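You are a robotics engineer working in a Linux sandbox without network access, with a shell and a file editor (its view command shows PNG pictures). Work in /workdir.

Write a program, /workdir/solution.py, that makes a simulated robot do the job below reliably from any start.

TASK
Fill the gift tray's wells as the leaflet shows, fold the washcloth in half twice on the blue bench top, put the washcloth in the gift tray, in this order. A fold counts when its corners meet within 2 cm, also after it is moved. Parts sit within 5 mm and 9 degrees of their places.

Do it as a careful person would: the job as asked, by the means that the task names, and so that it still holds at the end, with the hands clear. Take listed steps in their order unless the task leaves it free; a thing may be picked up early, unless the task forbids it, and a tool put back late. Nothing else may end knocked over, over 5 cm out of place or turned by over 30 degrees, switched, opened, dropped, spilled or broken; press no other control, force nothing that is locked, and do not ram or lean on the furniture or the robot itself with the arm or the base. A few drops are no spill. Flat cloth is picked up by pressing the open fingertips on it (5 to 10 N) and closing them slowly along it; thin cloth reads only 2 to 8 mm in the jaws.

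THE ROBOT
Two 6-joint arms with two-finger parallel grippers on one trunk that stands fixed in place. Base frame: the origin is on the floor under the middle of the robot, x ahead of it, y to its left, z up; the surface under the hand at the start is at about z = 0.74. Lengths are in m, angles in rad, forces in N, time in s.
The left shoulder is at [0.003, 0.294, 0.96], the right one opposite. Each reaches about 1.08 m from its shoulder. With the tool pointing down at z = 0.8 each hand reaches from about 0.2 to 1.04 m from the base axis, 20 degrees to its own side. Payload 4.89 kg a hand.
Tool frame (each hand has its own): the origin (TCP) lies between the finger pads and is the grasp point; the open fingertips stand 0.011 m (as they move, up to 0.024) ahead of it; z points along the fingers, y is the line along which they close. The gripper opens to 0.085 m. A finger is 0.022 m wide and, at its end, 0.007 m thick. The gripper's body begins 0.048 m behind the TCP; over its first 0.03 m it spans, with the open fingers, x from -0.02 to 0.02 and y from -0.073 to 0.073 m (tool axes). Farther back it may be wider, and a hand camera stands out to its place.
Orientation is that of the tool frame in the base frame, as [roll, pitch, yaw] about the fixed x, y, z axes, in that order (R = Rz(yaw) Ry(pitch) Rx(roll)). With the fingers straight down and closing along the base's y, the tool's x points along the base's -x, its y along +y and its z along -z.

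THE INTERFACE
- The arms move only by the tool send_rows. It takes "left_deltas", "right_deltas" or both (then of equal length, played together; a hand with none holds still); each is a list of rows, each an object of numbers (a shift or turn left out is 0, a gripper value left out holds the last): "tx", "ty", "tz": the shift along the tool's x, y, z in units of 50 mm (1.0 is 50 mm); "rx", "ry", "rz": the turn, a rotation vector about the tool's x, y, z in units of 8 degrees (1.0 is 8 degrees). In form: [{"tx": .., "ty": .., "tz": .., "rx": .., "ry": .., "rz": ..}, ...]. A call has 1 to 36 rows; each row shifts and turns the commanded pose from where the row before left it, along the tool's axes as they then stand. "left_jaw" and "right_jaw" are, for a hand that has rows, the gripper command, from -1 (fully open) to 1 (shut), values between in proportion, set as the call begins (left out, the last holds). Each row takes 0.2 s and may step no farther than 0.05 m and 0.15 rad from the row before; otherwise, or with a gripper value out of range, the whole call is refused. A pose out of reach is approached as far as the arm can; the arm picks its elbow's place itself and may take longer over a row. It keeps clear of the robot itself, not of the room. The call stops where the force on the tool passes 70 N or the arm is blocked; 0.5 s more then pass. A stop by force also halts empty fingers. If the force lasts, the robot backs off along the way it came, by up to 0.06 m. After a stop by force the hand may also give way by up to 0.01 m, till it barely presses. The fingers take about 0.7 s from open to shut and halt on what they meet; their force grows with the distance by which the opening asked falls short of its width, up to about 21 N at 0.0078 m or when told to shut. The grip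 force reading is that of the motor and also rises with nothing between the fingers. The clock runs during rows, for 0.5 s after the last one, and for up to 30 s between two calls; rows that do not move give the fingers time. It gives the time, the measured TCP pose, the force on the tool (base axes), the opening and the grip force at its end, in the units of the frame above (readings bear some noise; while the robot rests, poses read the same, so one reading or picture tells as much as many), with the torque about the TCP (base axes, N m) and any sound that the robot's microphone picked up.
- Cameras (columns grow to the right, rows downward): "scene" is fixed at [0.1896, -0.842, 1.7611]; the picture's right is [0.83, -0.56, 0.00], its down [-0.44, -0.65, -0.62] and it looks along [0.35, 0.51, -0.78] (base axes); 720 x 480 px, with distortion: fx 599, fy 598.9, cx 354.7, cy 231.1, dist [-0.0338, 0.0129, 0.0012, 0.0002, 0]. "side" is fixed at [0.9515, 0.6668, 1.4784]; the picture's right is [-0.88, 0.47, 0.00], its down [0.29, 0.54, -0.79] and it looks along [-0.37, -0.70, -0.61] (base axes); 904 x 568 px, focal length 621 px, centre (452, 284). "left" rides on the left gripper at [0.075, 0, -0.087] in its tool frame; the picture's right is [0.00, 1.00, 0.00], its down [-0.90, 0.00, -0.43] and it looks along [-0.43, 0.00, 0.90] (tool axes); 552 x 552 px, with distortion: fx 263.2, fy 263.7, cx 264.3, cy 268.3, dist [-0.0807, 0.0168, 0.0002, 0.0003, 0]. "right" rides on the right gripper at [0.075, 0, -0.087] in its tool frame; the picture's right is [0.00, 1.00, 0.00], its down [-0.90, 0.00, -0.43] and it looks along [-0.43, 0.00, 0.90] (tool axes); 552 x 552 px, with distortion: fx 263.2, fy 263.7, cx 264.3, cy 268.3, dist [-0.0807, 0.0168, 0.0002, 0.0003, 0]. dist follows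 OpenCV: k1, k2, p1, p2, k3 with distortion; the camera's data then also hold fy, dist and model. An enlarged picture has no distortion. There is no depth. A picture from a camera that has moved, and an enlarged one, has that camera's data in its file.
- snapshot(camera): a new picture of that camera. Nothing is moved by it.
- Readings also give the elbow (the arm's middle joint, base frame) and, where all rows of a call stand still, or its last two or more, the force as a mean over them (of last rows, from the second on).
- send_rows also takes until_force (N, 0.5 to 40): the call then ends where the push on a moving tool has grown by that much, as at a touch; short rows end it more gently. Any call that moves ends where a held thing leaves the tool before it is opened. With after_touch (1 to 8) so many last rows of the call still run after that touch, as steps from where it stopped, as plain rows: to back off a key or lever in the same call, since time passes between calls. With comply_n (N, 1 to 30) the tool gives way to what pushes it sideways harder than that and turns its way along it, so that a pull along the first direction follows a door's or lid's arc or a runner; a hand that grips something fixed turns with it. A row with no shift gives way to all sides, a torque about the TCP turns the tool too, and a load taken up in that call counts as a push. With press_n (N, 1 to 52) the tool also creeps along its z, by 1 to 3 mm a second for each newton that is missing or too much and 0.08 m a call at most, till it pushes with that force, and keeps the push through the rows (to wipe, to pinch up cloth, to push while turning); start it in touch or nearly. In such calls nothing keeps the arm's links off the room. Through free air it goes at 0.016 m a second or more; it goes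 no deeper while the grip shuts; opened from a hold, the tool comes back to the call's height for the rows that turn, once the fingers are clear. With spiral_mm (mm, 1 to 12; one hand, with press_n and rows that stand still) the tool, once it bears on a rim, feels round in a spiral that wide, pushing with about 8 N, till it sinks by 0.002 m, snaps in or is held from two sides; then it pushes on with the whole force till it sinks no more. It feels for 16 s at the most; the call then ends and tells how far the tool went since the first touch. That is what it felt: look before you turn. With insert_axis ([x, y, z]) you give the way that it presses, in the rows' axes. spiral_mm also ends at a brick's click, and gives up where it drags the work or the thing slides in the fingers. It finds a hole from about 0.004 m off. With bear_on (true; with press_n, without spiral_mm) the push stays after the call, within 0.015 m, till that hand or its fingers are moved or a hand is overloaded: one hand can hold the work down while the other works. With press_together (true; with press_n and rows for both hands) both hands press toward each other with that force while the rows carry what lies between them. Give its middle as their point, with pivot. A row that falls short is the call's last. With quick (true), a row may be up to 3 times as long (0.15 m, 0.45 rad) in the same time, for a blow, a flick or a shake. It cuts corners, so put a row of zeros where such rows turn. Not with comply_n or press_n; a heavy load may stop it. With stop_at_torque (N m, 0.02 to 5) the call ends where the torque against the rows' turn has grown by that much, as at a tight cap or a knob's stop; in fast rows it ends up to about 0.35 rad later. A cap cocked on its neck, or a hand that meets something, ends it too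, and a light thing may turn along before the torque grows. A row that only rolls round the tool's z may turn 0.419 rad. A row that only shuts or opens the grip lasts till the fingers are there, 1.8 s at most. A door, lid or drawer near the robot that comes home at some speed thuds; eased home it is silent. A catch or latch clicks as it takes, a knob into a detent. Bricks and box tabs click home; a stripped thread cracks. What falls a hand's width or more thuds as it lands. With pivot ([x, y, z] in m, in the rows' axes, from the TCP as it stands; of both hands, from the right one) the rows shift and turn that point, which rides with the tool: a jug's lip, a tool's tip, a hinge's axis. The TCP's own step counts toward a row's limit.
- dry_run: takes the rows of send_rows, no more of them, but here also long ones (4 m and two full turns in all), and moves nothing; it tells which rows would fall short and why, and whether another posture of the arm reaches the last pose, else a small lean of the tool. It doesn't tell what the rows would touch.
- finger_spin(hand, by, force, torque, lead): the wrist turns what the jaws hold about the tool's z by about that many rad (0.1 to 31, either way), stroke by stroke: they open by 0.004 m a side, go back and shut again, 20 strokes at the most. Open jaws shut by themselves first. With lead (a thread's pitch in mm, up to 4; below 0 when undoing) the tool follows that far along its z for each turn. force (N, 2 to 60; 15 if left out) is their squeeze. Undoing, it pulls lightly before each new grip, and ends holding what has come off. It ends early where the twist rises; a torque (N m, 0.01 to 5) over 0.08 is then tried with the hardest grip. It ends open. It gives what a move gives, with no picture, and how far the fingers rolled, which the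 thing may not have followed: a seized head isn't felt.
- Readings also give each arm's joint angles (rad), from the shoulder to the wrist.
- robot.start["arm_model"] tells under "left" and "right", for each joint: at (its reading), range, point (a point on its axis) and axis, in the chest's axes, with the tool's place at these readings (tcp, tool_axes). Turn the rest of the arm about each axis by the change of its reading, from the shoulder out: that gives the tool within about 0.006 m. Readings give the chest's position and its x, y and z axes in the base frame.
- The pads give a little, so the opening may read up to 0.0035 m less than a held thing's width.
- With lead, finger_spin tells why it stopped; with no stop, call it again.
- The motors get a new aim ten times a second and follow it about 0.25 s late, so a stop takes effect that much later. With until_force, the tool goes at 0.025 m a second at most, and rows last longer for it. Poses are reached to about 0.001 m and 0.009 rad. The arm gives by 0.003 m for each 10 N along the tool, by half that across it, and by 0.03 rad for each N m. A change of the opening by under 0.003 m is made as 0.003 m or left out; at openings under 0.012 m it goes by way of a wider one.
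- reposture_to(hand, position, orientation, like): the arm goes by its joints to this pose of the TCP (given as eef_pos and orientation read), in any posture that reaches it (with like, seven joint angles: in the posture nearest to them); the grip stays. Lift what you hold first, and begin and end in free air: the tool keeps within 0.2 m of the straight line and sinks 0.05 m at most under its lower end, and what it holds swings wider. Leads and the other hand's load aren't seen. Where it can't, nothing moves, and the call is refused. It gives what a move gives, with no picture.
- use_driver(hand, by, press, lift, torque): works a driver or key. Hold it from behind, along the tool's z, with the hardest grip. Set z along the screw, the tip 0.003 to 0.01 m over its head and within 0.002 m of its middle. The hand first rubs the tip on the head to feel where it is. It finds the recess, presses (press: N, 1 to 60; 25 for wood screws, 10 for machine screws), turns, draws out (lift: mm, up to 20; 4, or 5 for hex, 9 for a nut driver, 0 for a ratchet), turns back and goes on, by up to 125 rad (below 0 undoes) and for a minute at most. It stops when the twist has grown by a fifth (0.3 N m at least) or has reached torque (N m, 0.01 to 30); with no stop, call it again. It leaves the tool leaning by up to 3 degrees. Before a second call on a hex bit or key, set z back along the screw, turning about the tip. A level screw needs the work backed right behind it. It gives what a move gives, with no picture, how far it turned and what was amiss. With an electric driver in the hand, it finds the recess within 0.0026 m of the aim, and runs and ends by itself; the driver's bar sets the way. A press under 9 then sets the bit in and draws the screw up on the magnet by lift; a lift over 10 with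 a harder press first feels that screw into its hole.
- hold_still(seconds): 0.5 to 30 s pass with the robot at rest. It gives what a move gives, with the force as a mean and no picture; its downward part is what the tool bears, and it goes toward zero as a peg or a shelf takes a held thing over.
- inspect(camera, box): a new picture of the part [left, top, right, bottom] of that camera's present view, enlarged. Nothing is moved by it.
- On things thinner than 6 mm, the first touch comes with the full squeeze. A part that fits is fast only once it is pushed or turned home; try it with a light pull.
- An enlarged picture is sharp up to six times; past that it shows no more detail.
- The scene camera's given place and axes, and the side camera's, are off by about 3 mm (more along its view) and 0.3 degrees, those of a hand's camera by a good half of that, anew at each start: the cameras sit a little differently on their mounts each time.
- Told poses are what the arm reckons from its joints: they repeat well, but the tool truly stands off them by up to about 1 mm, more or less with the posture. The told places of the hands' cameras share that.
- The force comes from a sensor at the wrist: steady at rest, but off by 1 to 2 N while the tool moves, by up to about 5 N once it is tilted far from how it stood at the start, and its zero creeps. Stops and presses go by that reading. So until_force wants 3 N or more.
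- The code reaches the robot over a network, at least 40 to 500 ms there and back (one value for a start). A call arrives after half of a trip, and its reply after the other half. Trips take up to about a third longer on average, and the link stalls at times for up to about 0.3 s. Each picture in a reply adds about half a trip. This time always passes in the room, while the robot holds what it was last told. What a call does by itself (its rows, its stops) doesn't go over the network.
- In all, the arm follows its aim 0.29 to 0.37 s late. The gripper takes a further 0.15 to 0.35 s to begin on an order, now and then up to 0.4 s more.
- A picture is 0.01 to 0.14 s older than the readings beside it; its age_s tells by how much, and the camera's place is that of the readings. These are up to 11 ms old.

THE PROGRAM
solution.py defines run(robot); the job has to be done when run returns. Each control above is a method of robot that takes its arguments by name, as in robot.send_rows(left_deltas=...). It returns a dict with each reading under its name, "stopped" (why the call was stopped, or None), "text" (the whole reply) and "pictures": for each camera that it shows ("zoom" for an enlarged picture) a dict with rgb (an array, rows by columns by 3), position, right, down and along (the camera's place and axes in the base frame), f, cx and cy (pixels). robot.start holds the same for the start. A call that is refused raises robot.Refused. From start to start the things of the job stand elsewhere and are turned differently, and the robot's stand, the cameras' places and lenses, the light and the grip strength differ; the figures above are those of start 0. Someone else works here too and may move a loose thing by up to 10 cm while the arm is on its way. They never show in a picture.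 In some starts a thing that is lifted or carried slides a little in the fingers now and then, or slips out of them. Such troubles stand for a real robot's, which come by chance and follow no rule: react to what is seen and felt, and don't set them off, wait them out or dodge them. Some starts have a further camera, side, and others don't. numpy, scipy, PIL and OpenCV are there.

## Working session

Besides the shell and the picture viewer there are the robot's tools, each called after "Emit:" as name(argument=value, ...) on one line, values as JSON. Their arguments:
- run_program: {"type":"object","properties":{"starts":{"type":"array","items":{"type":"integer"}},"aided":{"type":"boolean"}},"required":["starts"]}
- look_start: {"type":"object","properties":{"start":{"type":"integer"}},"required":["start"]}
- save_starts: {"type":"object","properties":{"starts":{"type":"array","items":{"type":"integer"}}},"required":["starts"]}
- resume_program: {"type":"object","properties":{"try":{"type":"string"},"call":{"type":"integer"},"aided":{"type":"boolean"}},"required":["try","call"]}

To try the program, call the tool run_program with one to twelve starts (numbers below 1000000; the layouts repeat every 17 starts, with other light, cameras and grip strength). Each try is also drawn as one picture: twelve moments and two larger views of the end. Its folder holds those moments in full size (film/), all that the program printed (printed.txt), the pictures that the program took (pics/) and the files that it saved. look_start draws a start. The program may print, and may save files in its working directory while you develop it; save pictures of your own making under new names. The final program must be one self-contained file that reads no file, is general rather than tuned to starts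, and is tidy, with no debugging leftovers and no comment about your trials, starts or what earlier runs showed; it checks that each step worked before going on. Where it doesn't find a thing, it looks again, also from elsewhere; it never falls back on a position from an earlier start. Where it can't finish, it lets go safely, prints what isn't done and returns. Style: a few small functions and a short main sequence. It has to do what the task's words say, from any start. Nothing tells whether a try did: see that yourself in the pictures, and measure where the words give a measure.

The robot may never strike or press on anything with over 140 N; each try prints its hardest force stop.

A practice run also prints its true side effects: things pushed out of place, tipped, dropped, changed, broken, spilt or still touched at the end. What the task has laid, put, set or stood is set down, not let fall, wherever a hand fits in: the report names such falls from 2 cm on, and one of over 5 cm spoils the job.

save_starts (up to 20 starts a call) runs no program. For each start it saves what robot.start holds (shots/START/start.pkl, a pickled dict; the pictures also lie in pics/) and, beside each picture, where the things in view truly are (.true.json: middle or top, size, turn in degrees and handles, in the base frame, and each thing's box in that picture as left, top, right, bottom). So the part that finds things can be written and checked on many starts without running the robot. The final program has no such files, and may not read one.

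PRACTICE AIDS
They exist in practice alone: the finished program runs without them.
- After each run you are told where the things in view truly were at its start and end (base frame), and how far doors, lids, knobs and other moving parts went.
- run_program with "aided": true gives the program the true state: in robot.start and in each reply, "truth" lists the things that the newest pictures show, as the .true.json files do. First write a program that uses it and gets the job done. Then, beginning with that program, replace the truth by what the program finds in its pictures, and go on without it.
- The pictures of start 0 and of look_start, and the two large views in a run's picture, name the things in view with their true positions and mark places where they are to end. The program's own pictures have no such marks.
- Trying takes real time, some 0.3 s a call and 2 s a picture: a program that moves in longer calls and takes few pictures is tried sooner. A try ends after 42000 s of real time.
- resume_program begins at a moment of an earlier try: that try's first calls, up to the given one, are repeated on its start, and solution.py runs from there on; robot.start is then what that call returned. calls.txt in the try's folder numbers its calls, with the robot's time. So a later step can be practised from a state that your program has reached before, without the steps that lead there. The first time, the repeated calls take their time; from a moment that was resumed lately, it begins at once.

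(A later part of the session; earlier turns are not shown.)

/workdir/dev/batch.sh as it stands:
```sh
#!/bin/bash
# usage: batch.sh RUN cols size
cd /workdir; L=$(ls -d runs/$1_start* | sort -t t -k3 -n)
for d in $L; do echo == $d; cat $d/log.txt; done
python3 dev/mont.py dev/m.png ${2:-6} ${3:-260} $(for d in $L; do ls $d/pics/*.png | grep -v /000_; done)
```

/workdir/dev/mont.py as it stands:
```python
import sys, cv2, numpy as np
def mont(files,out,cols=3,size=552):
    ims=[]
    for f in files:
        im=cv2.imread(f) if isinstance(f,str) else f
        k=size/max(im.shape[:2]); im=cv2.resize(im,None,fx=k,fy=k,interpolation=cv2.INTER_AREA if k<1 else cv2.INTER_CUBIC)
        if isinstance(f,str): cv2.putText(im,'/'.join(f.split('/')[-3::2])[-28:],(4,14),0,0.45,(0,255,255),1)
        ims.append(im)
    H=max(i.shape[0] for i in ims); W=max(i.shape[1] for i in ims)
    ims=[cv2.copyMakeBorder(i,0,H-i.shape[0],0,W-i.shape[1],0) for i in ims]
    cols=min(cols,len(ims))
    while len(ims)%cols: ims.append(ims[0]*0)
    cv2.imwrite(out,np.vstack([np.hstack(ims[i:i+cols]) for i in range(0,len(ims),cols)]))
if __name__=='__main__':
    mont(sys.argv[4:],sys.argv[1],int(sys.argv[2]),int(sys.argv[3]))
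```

```bash
cd /workdir; bash dev/batch.sh 012 6 300 | grep -v FOLD1
```

```text
== runs/012_start4
{'G': 0.06, 'side': 'oc', 'fl': 0.03}
gap 8.5 FOLD2 (2 -7 7) (-7 -12 12) (-3 -2 21) S 14 top 0.771 0.27
gap 10.0 miss tip 14 (28 -3 -13) (31 2 -10) (41 -1 -5) (29 -3 6) S 13 0.784
undone tip 46 (53 -2 -43) (57 4 -36) (67 1 -31) (57 -3 -20) S 14 0.77
gap 10.7 miss tip 14 (28 -3 -13) (31 3 -10) (42 -0 -6) (30 -3 5) S 14 0.782
undone tip 46 (53 -2 -43) (56 4 -36) (67 1 -31) (58 -5 -21) S 14 0.77
gap 11.2 pinched tip 13 (30 -1 -12) (31 4 -9) (43 2 -6) (32 -3 5) S 14 0.78
hang tip 198 (72 -66 -162) (20 1 -42) (27 -2 -38) (32 -3 -12) S 85 0.966
over tip 49 (6 -76 -46) (22 2 -44) (32 -1 -34) (34 -4 -5) S 80 0.819
down tip 19 (4 -77 -16) (38 2 -16) (42 -4 -10) (31 -4 -2) S 86 0.791
END (19 -99 1) (9 -102 6) (11 -92 16) S 102 top 0.786 0.29
== runs/012_start21
{'G': 0.07, 'side': 'oc', 'fl': 0.03}
gap 10.0 FOLD2 (2 -7 7) (-8 -11 12) (-3 -2 22) S 14 top 0.77 0.27
gap 12.8 miss tip 14 (30 -2 -13) (33 3 -10) (43 -2 -4) (30 -2 5) S 13 0.781
undone tip 47 (57 -3 -44) (61 5 -37) (71 0 -32) (60 -3 -21) S 15 0.769
gap 14.0 pinched tip 14 (31 -2 -13) (34 4 -10) (44 -0 -6) (32 -1 6) S 13 0.779
hang tip 185 (66 -66 -163) (21 0 -39) (31 -3 -37) (34 -2 -8) S 80 0.953
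over tip 49 (2 -64 -46) (23 -0 -42) (41 -6 -28) (35 -1 -0) S 70 0.818
down tip 17 (-3 -63 -14) (41 -2 -14) (45 -7 -7) (29 -2 3) S 75 0.792
END (-9 -108 1) (-22 -109 6) (-19 -97 18) S 111 top 0.79 0.29
== runs/012_start38
{'G': 0.08, 'side': 'oc', 'fl': 0.03}
gap 7.9 FOLD2 (2 -7 8) (-6 -9 13) (-3 2 22) S 11 top 0.769 0.27
gap 12.7 miss tip 15 (30 -2 -13) (30 5 -10) (40 2 -2) (28 -0 5) S 12 0.782
undone tip 47 (62 -2 -44) (65 5 -37) (73 1 -31) (64 -4 -20) S 12 0.771
gap 16.3 pinched tip 13 (34 -2 -11) (37 4 -9) (45 1 -1) (34 -2 5) S 11 0.782
hang tip 177 (19 -3 -43) (30 2 -31) (37 -1 -30) (35 -3 -11) S 19 0.948
over tip 49 (30 -1 -43) (39 4 -26) (42 -2 -21) (37 -4 -1) S 13 0.819
down tip 20 (42 -2 -17) (39 3 -10) (43 -3 -3) (31 -3 4) S 12 0.793
END (6 -3 8) (-0 -2 14) (1 8 23) S 12 top 0.777 0.26
== runs/012_start55
{'G': 0.07, 'side': 'oc', 'fl': 0.022, 'force': 14}
gap 8.5 FOLD2 (3 -8 7) (-9 -11 11) (-5 -1 22) S 14 top 0.771 0.27
gap 12.9 miss tip 13 (19 -2 -12) (22 6 -10) (33 1 -10) (24 -5 -4) S 14 0.783
undone tip 47 (46 -1 -44) (48 6 -37) (61 0 -34) (54 -6 -24) S 15 0.77
gap 13.3 miss tip 13 (19 -2 -12) (21 6 -10) (33 3 -10) (29 -5 -4) S 14 0.785
undone tip 47 (48 -1 -44) (51 6 -37) (64 -1 -34) (58 -7 -26) S 16 0.77
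gap 14.1 pinched tip 13 (18 -1 -12) (20 6 -11) (33 0 -10) (29 -6 -5) S 15 0.785
hang tip 195 (81 -55 -155) (9 9 -27) (24 4 -32) (28 -5 -18) S 96 0.964
over tip 49 (12 -65 -46) (16 8 -25) (31 4 -28) (31 -4 -10) S 73 0.819
down tip 17 (8 -65 -14) (18 9 -15) (36 4 -14) (29 -3 -8) S 75 0.794
END (11 -95 0) (-6 -105 3) (-9 -92 13) S 105 top 0.788 0.29
== runs/012_start72
{'G': 0.07, 'side': 'oc', 'fl': 0.038, 'back': 0.01}
gap 7.5 FOLD2 (2 -6 7) (-6 -11 13) (-3 -1 21) S 13 top 0.771 0.27
gap 10.4 miss tip 14 (39 -3 -12) (41 1 -8) (51 -0 -3) (40 -1 8) S 12 0.786
undone tip 46 (69 -2 -43) (72 4 -36) (81 2 -30) (71 -4 -21) S 13 0.77
gap 10.7 miss tip 13 (36 -1 -11) (38 6 -6) (48 4 1) (39 -1 5) S 12 0.78
undone tip 46 (68 -2 -43) (70 5 -36) (80 2 -30) (71 -4 -23) S 13 0.77
gap 11.6 pinched tip 12 (37 -0 -10) (39 6 -6) (49 4 1) (40 -2 5) S 12 0.778
hang tip 178 (66 -49 -159) (16 2 -50) (25 -0 -49) (37 -2 -24) S 71 0.944
over tip 49 (8 -64 -46) (2 0 -46) (32 3 -44) (42 -0 -14) S 72 0.816
down tip 19 (15 -65 -16) (8 2 -17) (52 3 -10) (40 -2 3) S 77 0.795
END (15 -76 0) (-9 -110 14) (-10 -92 32) S 110 top 0.784 0.28
== runs/012_start89
{'G': 0.07, 'side': 'oc', 'fl': 0.022, 'tilt': 0.12}
gap 8.5 FOLD2 (3 -9 8) (-7 -10 13) (-3 -1 22) S 12 top 0.769 0.27
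gap 12.7 miss tip 13 (17 -3 -12) (20 5 -10) (29 -0 -10) (23 -5 -5) S 12 0.777
undone tip 46 (52 -2 -43) (55 7 -36) (64 1 -31) (58 -4 -25) S 12 0.77
gap 14.7 pinched tip 12 (16 -3 -11) (18 6 -10) (30 2 -9) (27 -2 -4) S 15 0.779
hang tip 195 (32 -13 -40) (26 3 -23) (35 -2 -22) (28 -3 0) S 17 0.965
over tip 49 (35 -18 -41) (29 1 -21) (38 -3 -19) (30 -3 -5) S 20 0.818
down tip 19 (44 -16 -16) (28 2 -11) (35 -3 -5) (25 -2 1) S 24 0.793
END (22 4 6) (6 -4 10) (10 5 17) S 22 top 0.779 0.26
== runs/012_start106
{'G': 0.07, 'side': 'open', 'fl': 0.012, 'lat': 0.035}
gap 8.2 FOLD2 (3 -9 7) (-6 -13 12) (-1 -3 22) S 14 top 0.77 0.27
gap 19.7 pinched tip 15 (23 -33 -13) (27 -30 -10) (34 -38 -5) (28 -27 0) S 12 0.781
hang tip 147 (15 -33 -32) (25 -31 -20) (28 -40 -12) (24 -29 4) S 15 0.921
over tip 48 (22 -33 -29) (30 -30 -14) (32 -39 -5) (22 -29 9) S 14 0.82
down tip 23 (27 -33 -20) (29 -29 -15) (32 -38 -8) (24 -29 3) S 12 0.797
END (3 -5 6) (-5 -11 10) (-0 -2 23) S 13 top 0.793 0.23
== runs/012_start123
{'G': 0.07, 'side': 'open', 'fl': 0.02, 'lat': 0.035, 'back': 0.01}
gap 8.8 FOLD2 (0 -8 7) (-9 -11 12) (-3 -1 21) S 14 top 0.77 0.28
gap 17.5 pinched tip 17 (18 -33 -15) (26 -32 -12) (31 -41 -8) (25 -25 7) S 17 0.786
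hang tip 140 (6 -35 -30) (18 -36 -25) (24 -43 -21) (27 -28 1) S 22 0.914
over tip 49 (15 -35 -28) (26 -36 -19) (31 -43 -14) (27 -27 7) S 17 0.822
down tip 23 (21 -36 -20) (26 -34 -17) (31 -41 -12) (25 -27 3) S 15 0.794
END (1 -5 6) (-6 -12 10) (2 -2 24) S 14 top 0.79 0.24
== runs/012_start140
{'G': 0.07, 'side': 'open', 'fl': 0.012, 'lat': 0.02, 'force': 14}
gap 9.2 FOLD2 (2 -8 7) (-9 -12 12) (-4 -2 21) S 15 top 0.771 0.27
gap 17.6 pinched tip 14 (24 -41 -11) (30 -39 -8) (38 -47 -5) (35 -36 7) S 14 0.783
hang tip 146 (15 -45 -29) (26 -43 -18) (32 -53 -7) (32 -37 10) S 19 0.92
over tip 49 (24 -47 -25) (30 -43 -10) (33 -53 2) (29 -36 18) S 17 0.825
down tip 21 (29 -43 -18) (30 -44 -13) (32 -54 -6) (36 -34 7) S 20 0.796
END (-1 1 7) (-11 0 11) (-6 14 18) S 15 top 0.772 0.26
== runs/012_start157
{'G': 0.07, 'side': 'near', 'fl': 0.012, 'lat': 0.035}
gap 7.5 FOLD2 (2 -7 7) (-8 -12 12) (-4 -1 21) S 14 top 0.771 0.27
gap 16.0 pinched tip 15 (20 27 -13) (19 33 -10) (32 34 -9) (26 27 -2) S 13 0.784
hang tip 144 (8 35 -44) (17 35 -18) (29 38 -15) (22 28 -2) S 21 0.919
over tip 50 (11 35 -44) (23 35 -13) (32 37 -8) (23 28 2) S 21 0.824
down tip 20 (30 37 -17) (21 36 -13) (30 35 -9) (22 29 -4) S 11 0.794
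END (11 1 6) (-1 -1 12) (-0 8 19) S 13 top 0.777 0.26
== runs/012_start174
{'G': 0.06, 'side': 'near', 'fl': 0.015, 'lat': 0.035, 'back': 0.01}
gap 10.4 FOLD2 (1 -7 7) (-7 -9 13) (-4 -1 22) S 11 top 0.768 0.27
gap 18.7 pinched tip 14 (27 31 -12) (23 38 -8) (36 36 -2) (27 24 8) S 16 0.778
hang tip 150 (16 33 -39) (29 36 -17) (36 36 -15) (25 21 4) S 21 0.918
over tip 49 (23 34 -38) (34 36 -13) (39 36 -10) (23 23 8) S 20 0.816
down tip 21 (34 34 -18) (30 38 -11) (38 33 -5) (24 23 4) S 18 0.789
END (6 -6 8) (-1 -4 14) (5 5 24) S 11 top 0.775 0.26
== runs/012_start191
{'G': 0.06, 'side': 'open', 'fl': 0.003, 'lat': 0.035, 'tilt': 0.15}
gap 8.4 FOLD2 (2 -8 8) (-9 -9 12) (-4 1 21) S 13 top 0.769 0.28
gap 17.3 pinched tip 12 (16 -28 -9) (19 -27 -5) (25 -35 2) (18 -30 13) S 11 0.781
hang tip 166 (15 -31 -21) (15 -28 -7) (16 -39 3) (12 -30 18) S 11 0.939
over tip 49 (20 -33 -17) (16 -27 -4) (14 -38 6) (7 -30 19) S 14 0.821
down tip 25 (20 -32 -20) (17 -27 -8) (17 -37 0) (15 -31 15) S 10 0.798
END (4 -0 9) (-7 -0 16) (-2 5 37) S 11 top 0.788 0.25
```

```bash
cd /workdir; python3 dev/mont.py dev/m.png 4 400 $(for s in 106 123 140 157 174 191; do ls runs/012_start$s/pics/*.png | grep -v /000_; done)
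```

```text
(no output)
```

View /workdir/dev/m.png

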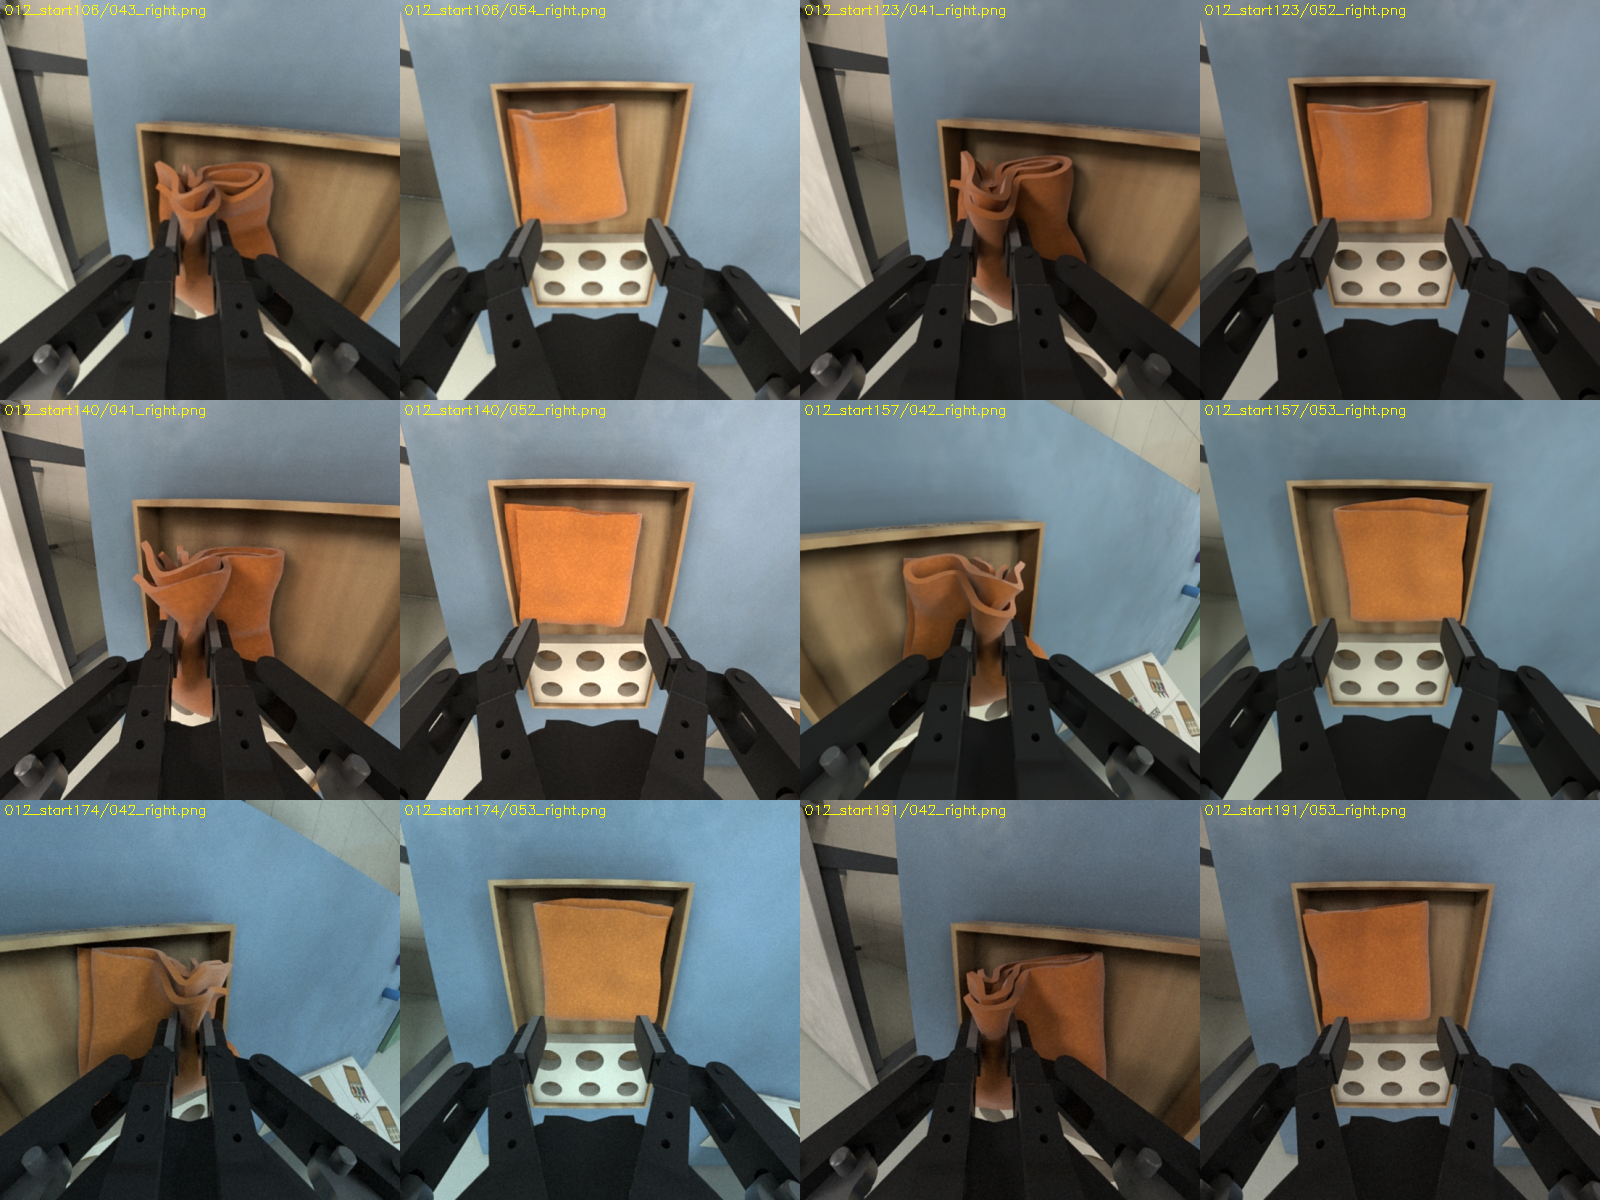

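```bash
cd /workdir; cat runs/003_start0/pics/010_right.json; echo; cat > dev/vis0.py <<'EOF'
import json, cv2, numpy as np, glob, pickle
def load(f):
    j=json.load(open(f.replace('.png','.json')))
    j=j.get('camera_data',j)
    p={k:(np.array(v) if isinstance(v,list) else v) for k,v in j.items()}
    p['rgb']=cv2.imread(f)[...,::-1].copy()
    return p
EOF
python3 - <<'EOF'
import pickle
s=pickle.load(open('/workdir/shots/0/start.pkl','rb'))
print({k:(v if k!='rgb' else v.shape) for k,v in s['pictures']['left'].items()})
print(s['arm_model']['right'])
EOF
```

```text
{"position": [0.6454, -0.5298, 1.0069], "right": [-0.0013, 1.0, -0.0013], "down": [0.9031, 0.0018, 0.4296], "along": [0.4296, -0.0006, -0.9031], "f": 263.2, "cx": 264.3, "cy": 268.3, "fy": 263.7, "dist": [-0.0807, 0.0168, 0.0002, 0.0003, 0], "model": "radial", "age_s": 0.022}
{'position': array([0.5853, 0.0039, 1.0812]), 'right': array([-1.8e-03,  1.0e+00, -4.0e-04]), 'down': array([0.9034, 0.0018, 0.4288]), 'along': array([ 4.288e-01,  3.000e-04, -9.034e-01]), 'f': 263.2, 'cx': 264.3, 'cy': 268.3, 'fy': 263.7, 'dist': array([-0.0807,  0.0168,  0.0002,  0.0003,  0.    ]), 'model': 'radial', 'age_s': 0.033, 'rgb': (552, 552, 3)}
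{'at': [-0.41364, -0.2625, 0.0, 2.21186, 1.95023, 1.57062, -0.41329], 'range': [[-2.96706, 2.96706], [-1.65806, 1.95477], [0.0, 0.0], [0.03491, 2.86234], [-1.15192, 4.76475], [-2.96706, 2.96706], [-3.05433, 3.05433]], 'point': [[0.06, -0.42, 0.0], [0.1155, -0.2936, 0.0], [0.1155, -0.2936, 0.0], [-0.0382, -0.3693, 0.4104], [0.2954, -0.5157, 0.2655], [0.3464, -0.3994, 0.2655], [0.4381, -0.4396, 0.1656]], 'axis': [[0.0, 0.0, 1.0], [0.4019, 0.9157, 0.0], [0.0, 0.0, 0.0], [0.4019, 0.9157, 0.0], [-0.4019, -0.9157, 0.0], [-0.9157, 0.4019, -0.0009], [0.0009, -0.0002, -1.0]], 'slides': [False, False, False, False, False, False, False], 'tcp': [0.4382, -0.4396, 0.0236], 'tool_axes': [[-1.0, 0.0002, -0.0009], [0.0002, 1.0, -0.0002], [0.0009, -0.0002, -1.0]]}
```

```bash
cd /workdir; python3 dev/mont.py dev/m.png 3 600 runs/003_start0/pics/00[1-6]*.png runs/003_start0/pics/017*.png
```

```text
(no output)
```

View /workdir/dev/m.png

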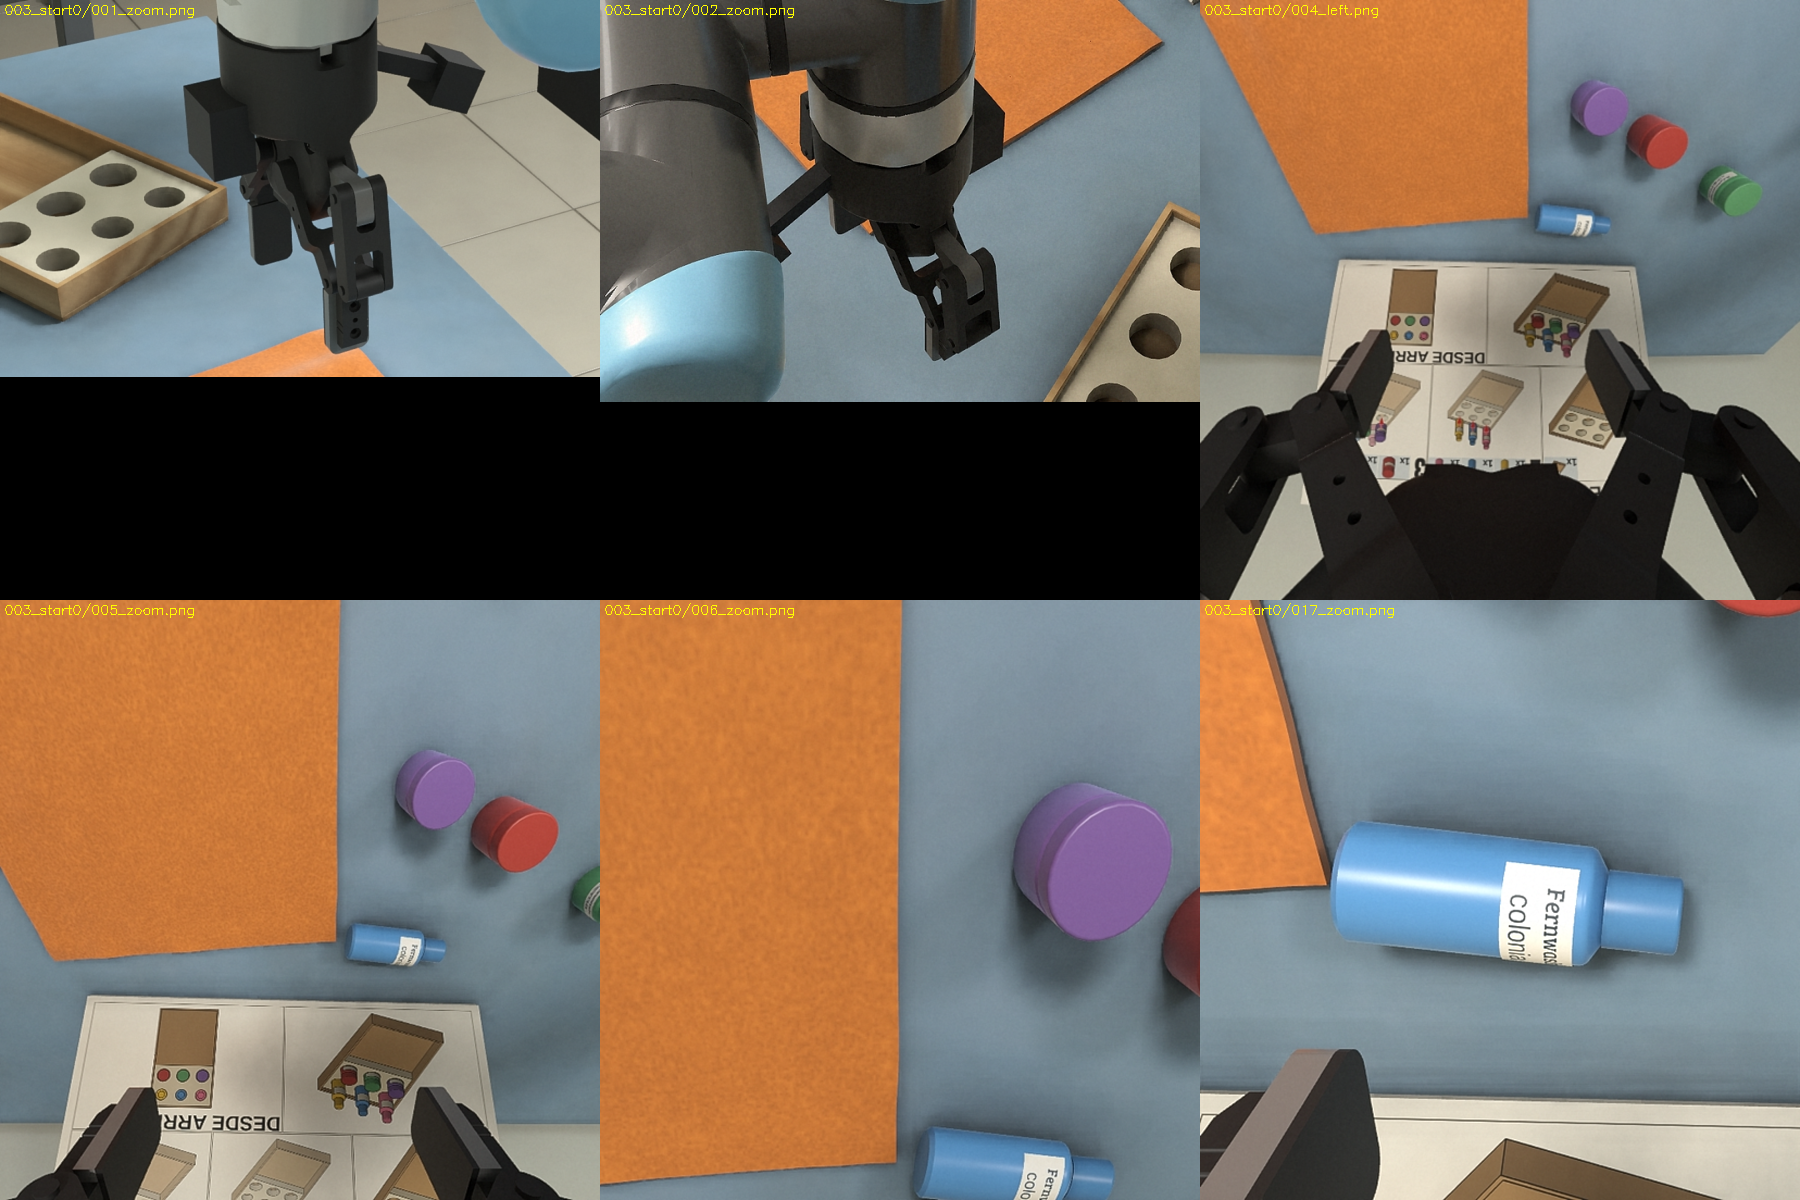

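```bash
cd /workdir; cat > dev/lay.py <<'EOF'
import json,glob,pickle,numpy as np,cv2
def things(s):
    T={}
    for f in sorted(glob.glob(f'/workdir/shots/{s}/pics/*.true.json')):
        for t in json.load(open(f))['things']:
            k=t['name']+('_top' if 'top' in t and t['name']=='gift tray' else '')
            T.setdefault(k,t)
    return T
if __name__=='__main__':
  ims=[]
  for s in range(17):
    T=things(s); st=pickle.load(open(f'/workdir/shots/{s}/start.pkl','rb'))
    print(s,np.round(st['left_eef_pos'],2),np.round(st['left_orientation'],1),np.round(st['right_eef_pos'],2),np.round(st['right_orientation'],1),len(T),T['gift tray']['yaw'] if 'gift tray' in T else None)
    im=np.full((330,540,3),255,np.uint8)
    P=lambda p:(int(270-p[1]*300),int(330-(p[0]-0.25)*300))
    def rect(c,sz,yaw,col):
        a=np.radians(yaw);R=np.array([[np.cos(a),-np.sin(a)],[np.sin(a),np.cos(a)]])
        pts=[P(np.array(c[:2])+R@(np.array(k)*sz[:2]/2)) for k in[(1,1),(1,-1),(-1,-1),(-1,1)]]
        cv2.polylines(im,[np.array(pts)],1,col,1)
    for k,t in T.items():
        if k=='washcloth': cv2.polylines(im,[np.array([P(p) for p in t['own_corners']])],1,(0,128,255),2)
        elif 'jar' in k or 'mini' in k: cv2.circle(im,P(t['centre']),5,(255,0,0) if 'mini' in k else (0,0,255),-1)
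        else: rect(t.get('centre',t.get('top')),np.array(t['size']),t['yaw'],(0,0,0))
    for y in(.42,-.42): cv2.circle(im,P((.06,y)),int(.9*300),(0,180,0),1)
    for h in('left','right'): cv2.drawMarker(im,P(st[h+'_eef_pos']),(255,0,255),0,8)
    cv2.putText(im,str(s),(5,20),0,.7,(0,0,0),2); ims.append(im)
  ims+= [im*0+255]*3
  cv2.imwrite('/workdir/dev/m.png',np.vstack([np.hstack(ims[i:i+4]) for i in range(0,20,4)]))
EOF
python3 dev/lay.py
```

```text
0 [0.66 0.   1.  ] [-3.1  0.   3.1] [ 0.44 -0.44  0.98] [-3.1  0.  -3.1] 11 25.0
1 [0.55 0.11 1.04] [ 3.1 -0.   3.1] [ 0.64 -0.42  1.02] [3.1 0.  3.1] 10 -100.0
2 [0.69 0.25 1.03] [ 3.1  0.  -3.1] [ 0.58 -0.28  1.05] [3.1 0.  3.1] 10 66.0
3 [0.58 0.27 1.04] [-3.1  0.  -3.1] [ 0.66 -0.27  1.06] [ 3.1  0.  -3.1] 10 42.0
4 [0.56 0.24 1.08] [ 3.1  0.  -3.1] [ 0.65 -0.32  1.09] [ 3.1  0.  -3.1] 10 -83.0
5 [0.71 0.34 1.  ] [ 3.1  0.  -3.1] [ 0.57 -0.22  1.08] [3.1 0.  3.1] 10 160.0
6 [0.41 0.58 1.07] [3.1 0.  3.1] [ 0.52 -0.34  1.05] [ 3.1  0.  -3.1] 10 30.0
7 [0.58 0.25 1.02] [3.1 0.  3.1] [ 0.57 -0.23  1.  ] [-3.1  0.   3.1] 10 77.0
8 [0.55 0.13 1.09] [ 3.1  0.  -3.1] [ 0.55 -0.39  1.02] [-3.1  0.  -3.1] 10 -43.0
9 [0.72 0.3  1.01] [-3.1  0.   3.1] [ 0.65 -0.32  1.03] [-3.1  0.  -3.1] 10 157.0
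10 [0.64 0.32 1.03] [ 3.1  0.  -3.1] [ 0.53 -0.2   1.08] [ 3.1  0.  -3.1] 11 -8.0
11 [0.53 0.32 1.03] [ 3.1  0.  -3.1] [ 0.56 -0.26  1.05] [-3.1  0.   3.1] 10 -53.0
12 [0.55 0.12 1.07] [ 3.1  0.  -3.1] [ 0.53 -0.35  1.03] [ 3.1 -0.   3.1] 10 136.0
13 [0.59 0.07 1.01] [ 3.1  0.  -3.1] [ 0.49 -0.39  1.  ] [-3.1  0.  -3.1] 10 -168.0
14 [0.7  0.31 1.03] [-3.1  0.  -3.1] [ 0.59 -0.34  1.03] [ 3.1 -0.   3.1] 10 143.0
15 [0.54 0.15 1.02] [-3.1  0.   3.1] [ 0.69 -0.39  1.  ] [-3.1  0.  -3.1] 10 172.0
16 [0.62 0.3  1.05] [ 3.1 -0.  -3.1] [ 0.51 -0.24  1.09] [-3.1  0.  -3.1] 10 -49.0
```

View /workdir/dev/m.png

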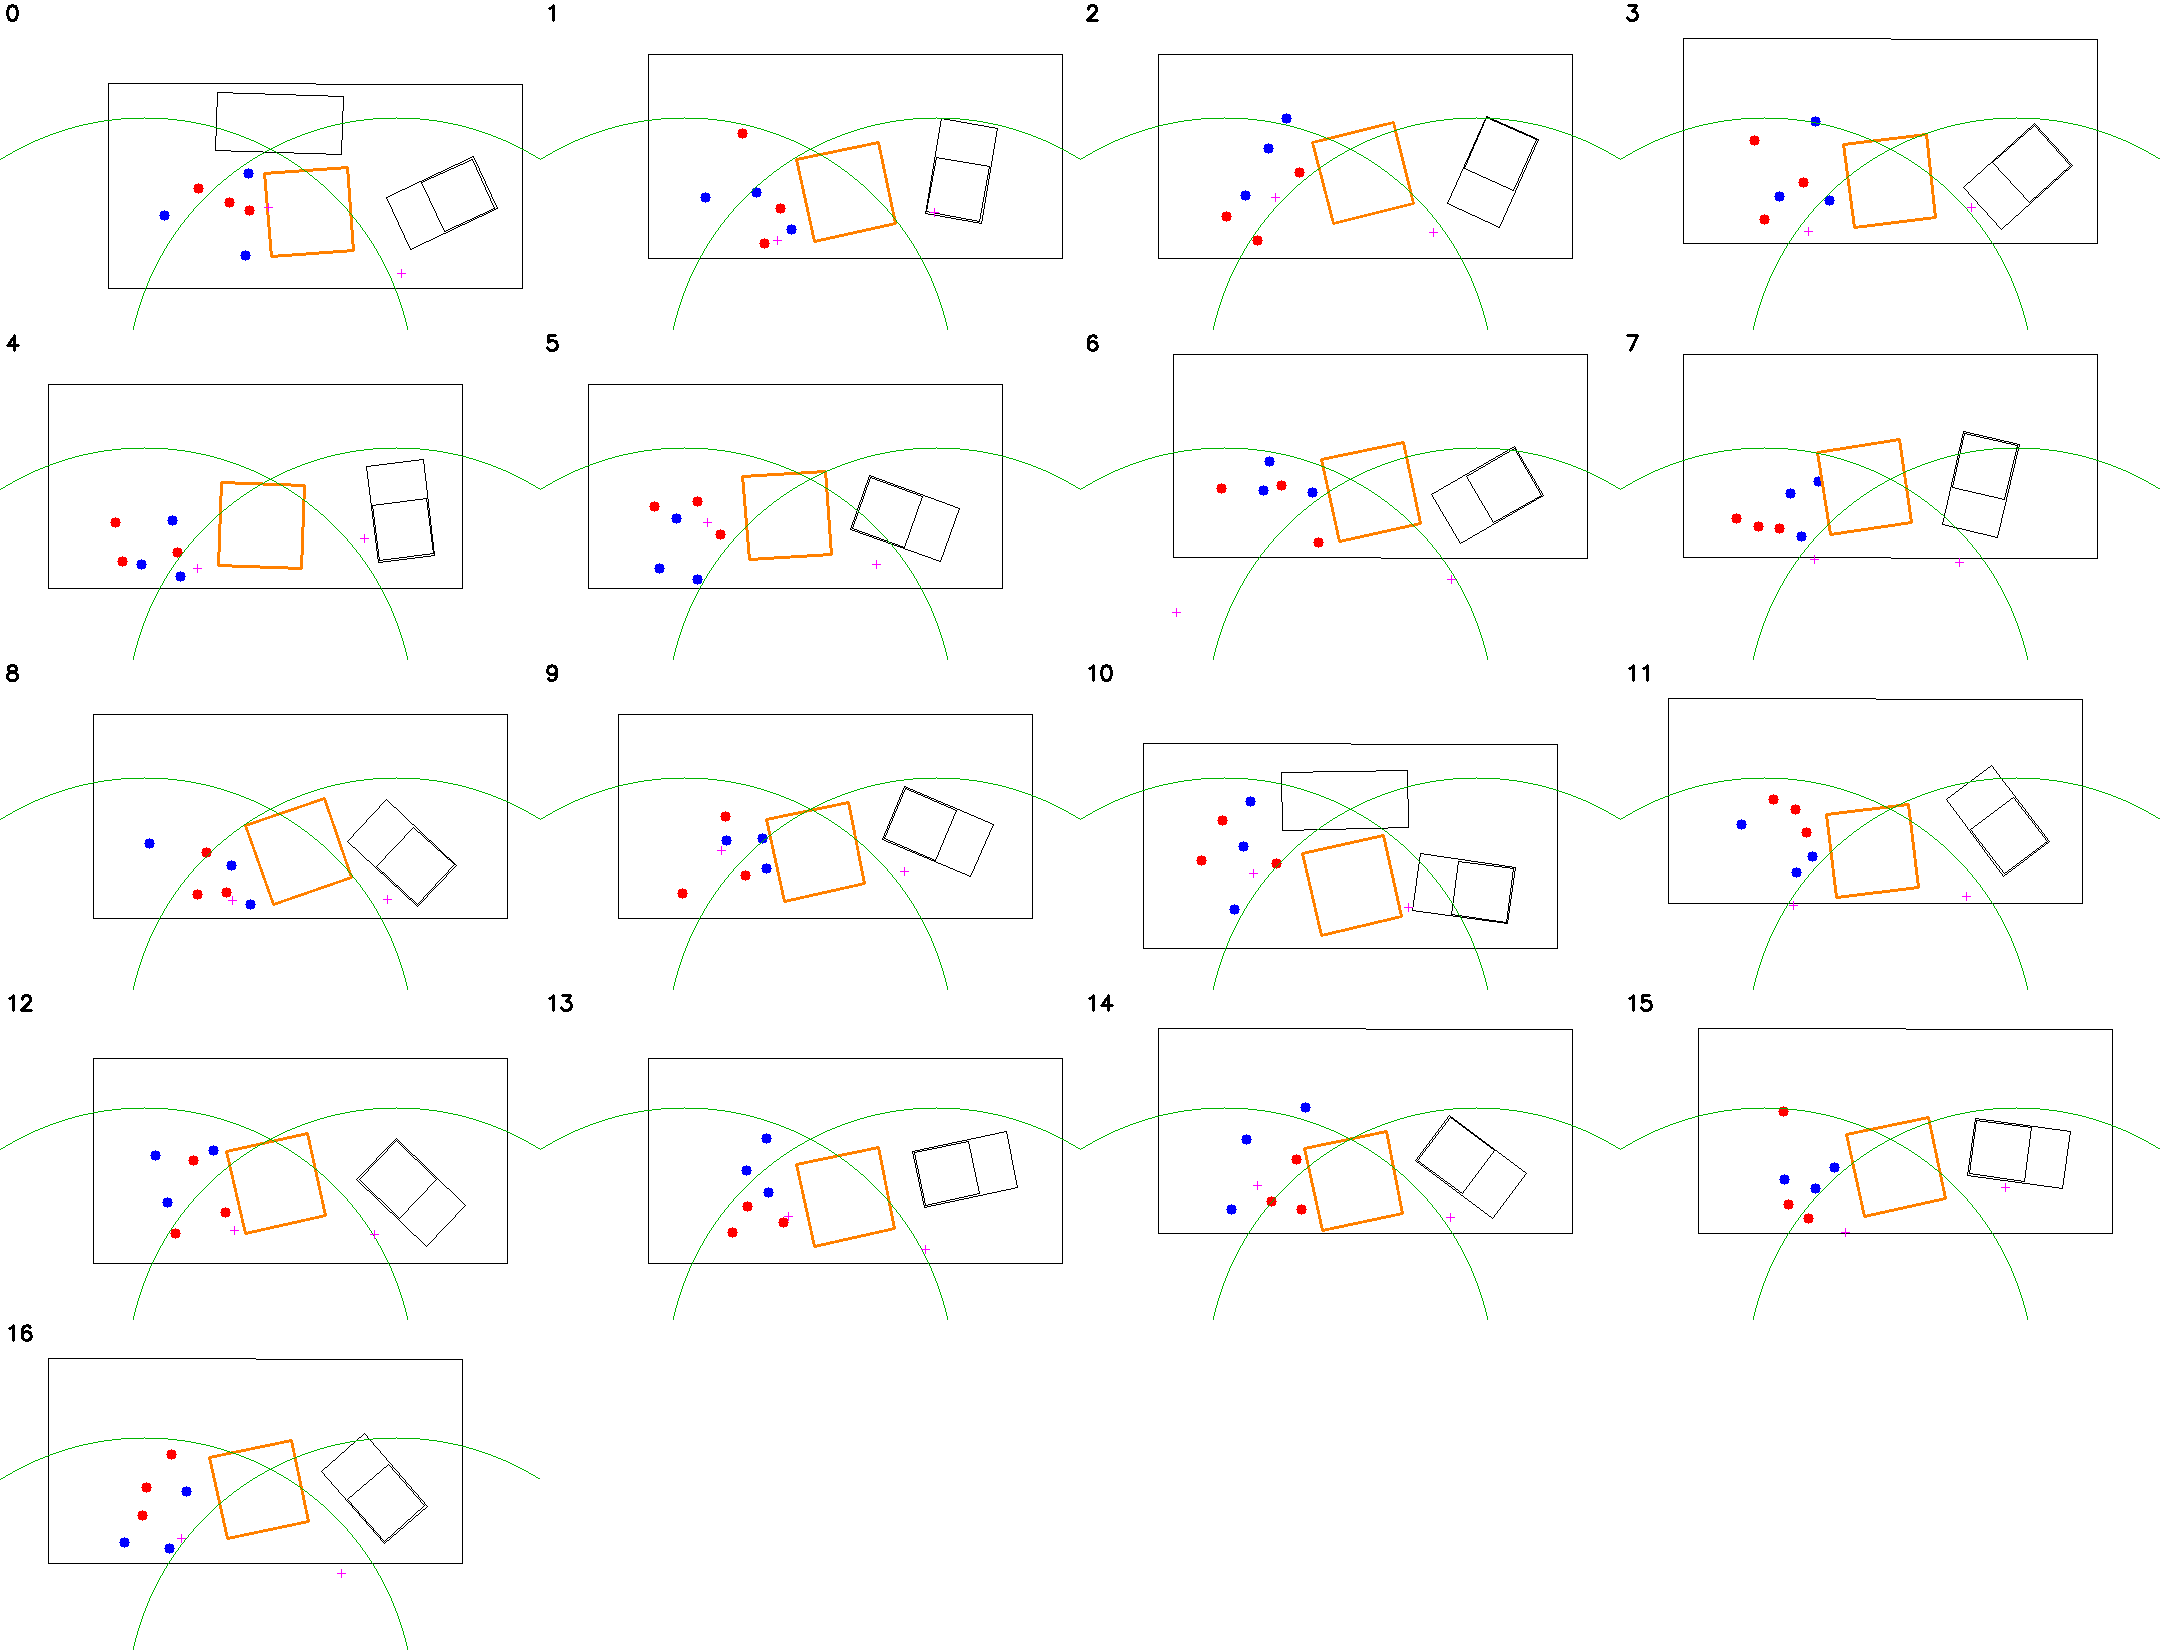

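```bash
cd /workdir; python3 dev/mont.py dev/m.png 7 280 $(for s in $(seq 0 16); do echo shots/$s/pics/000_left.png shots/$s/pics/000_right.png; done)
```

```text
(no output)
```

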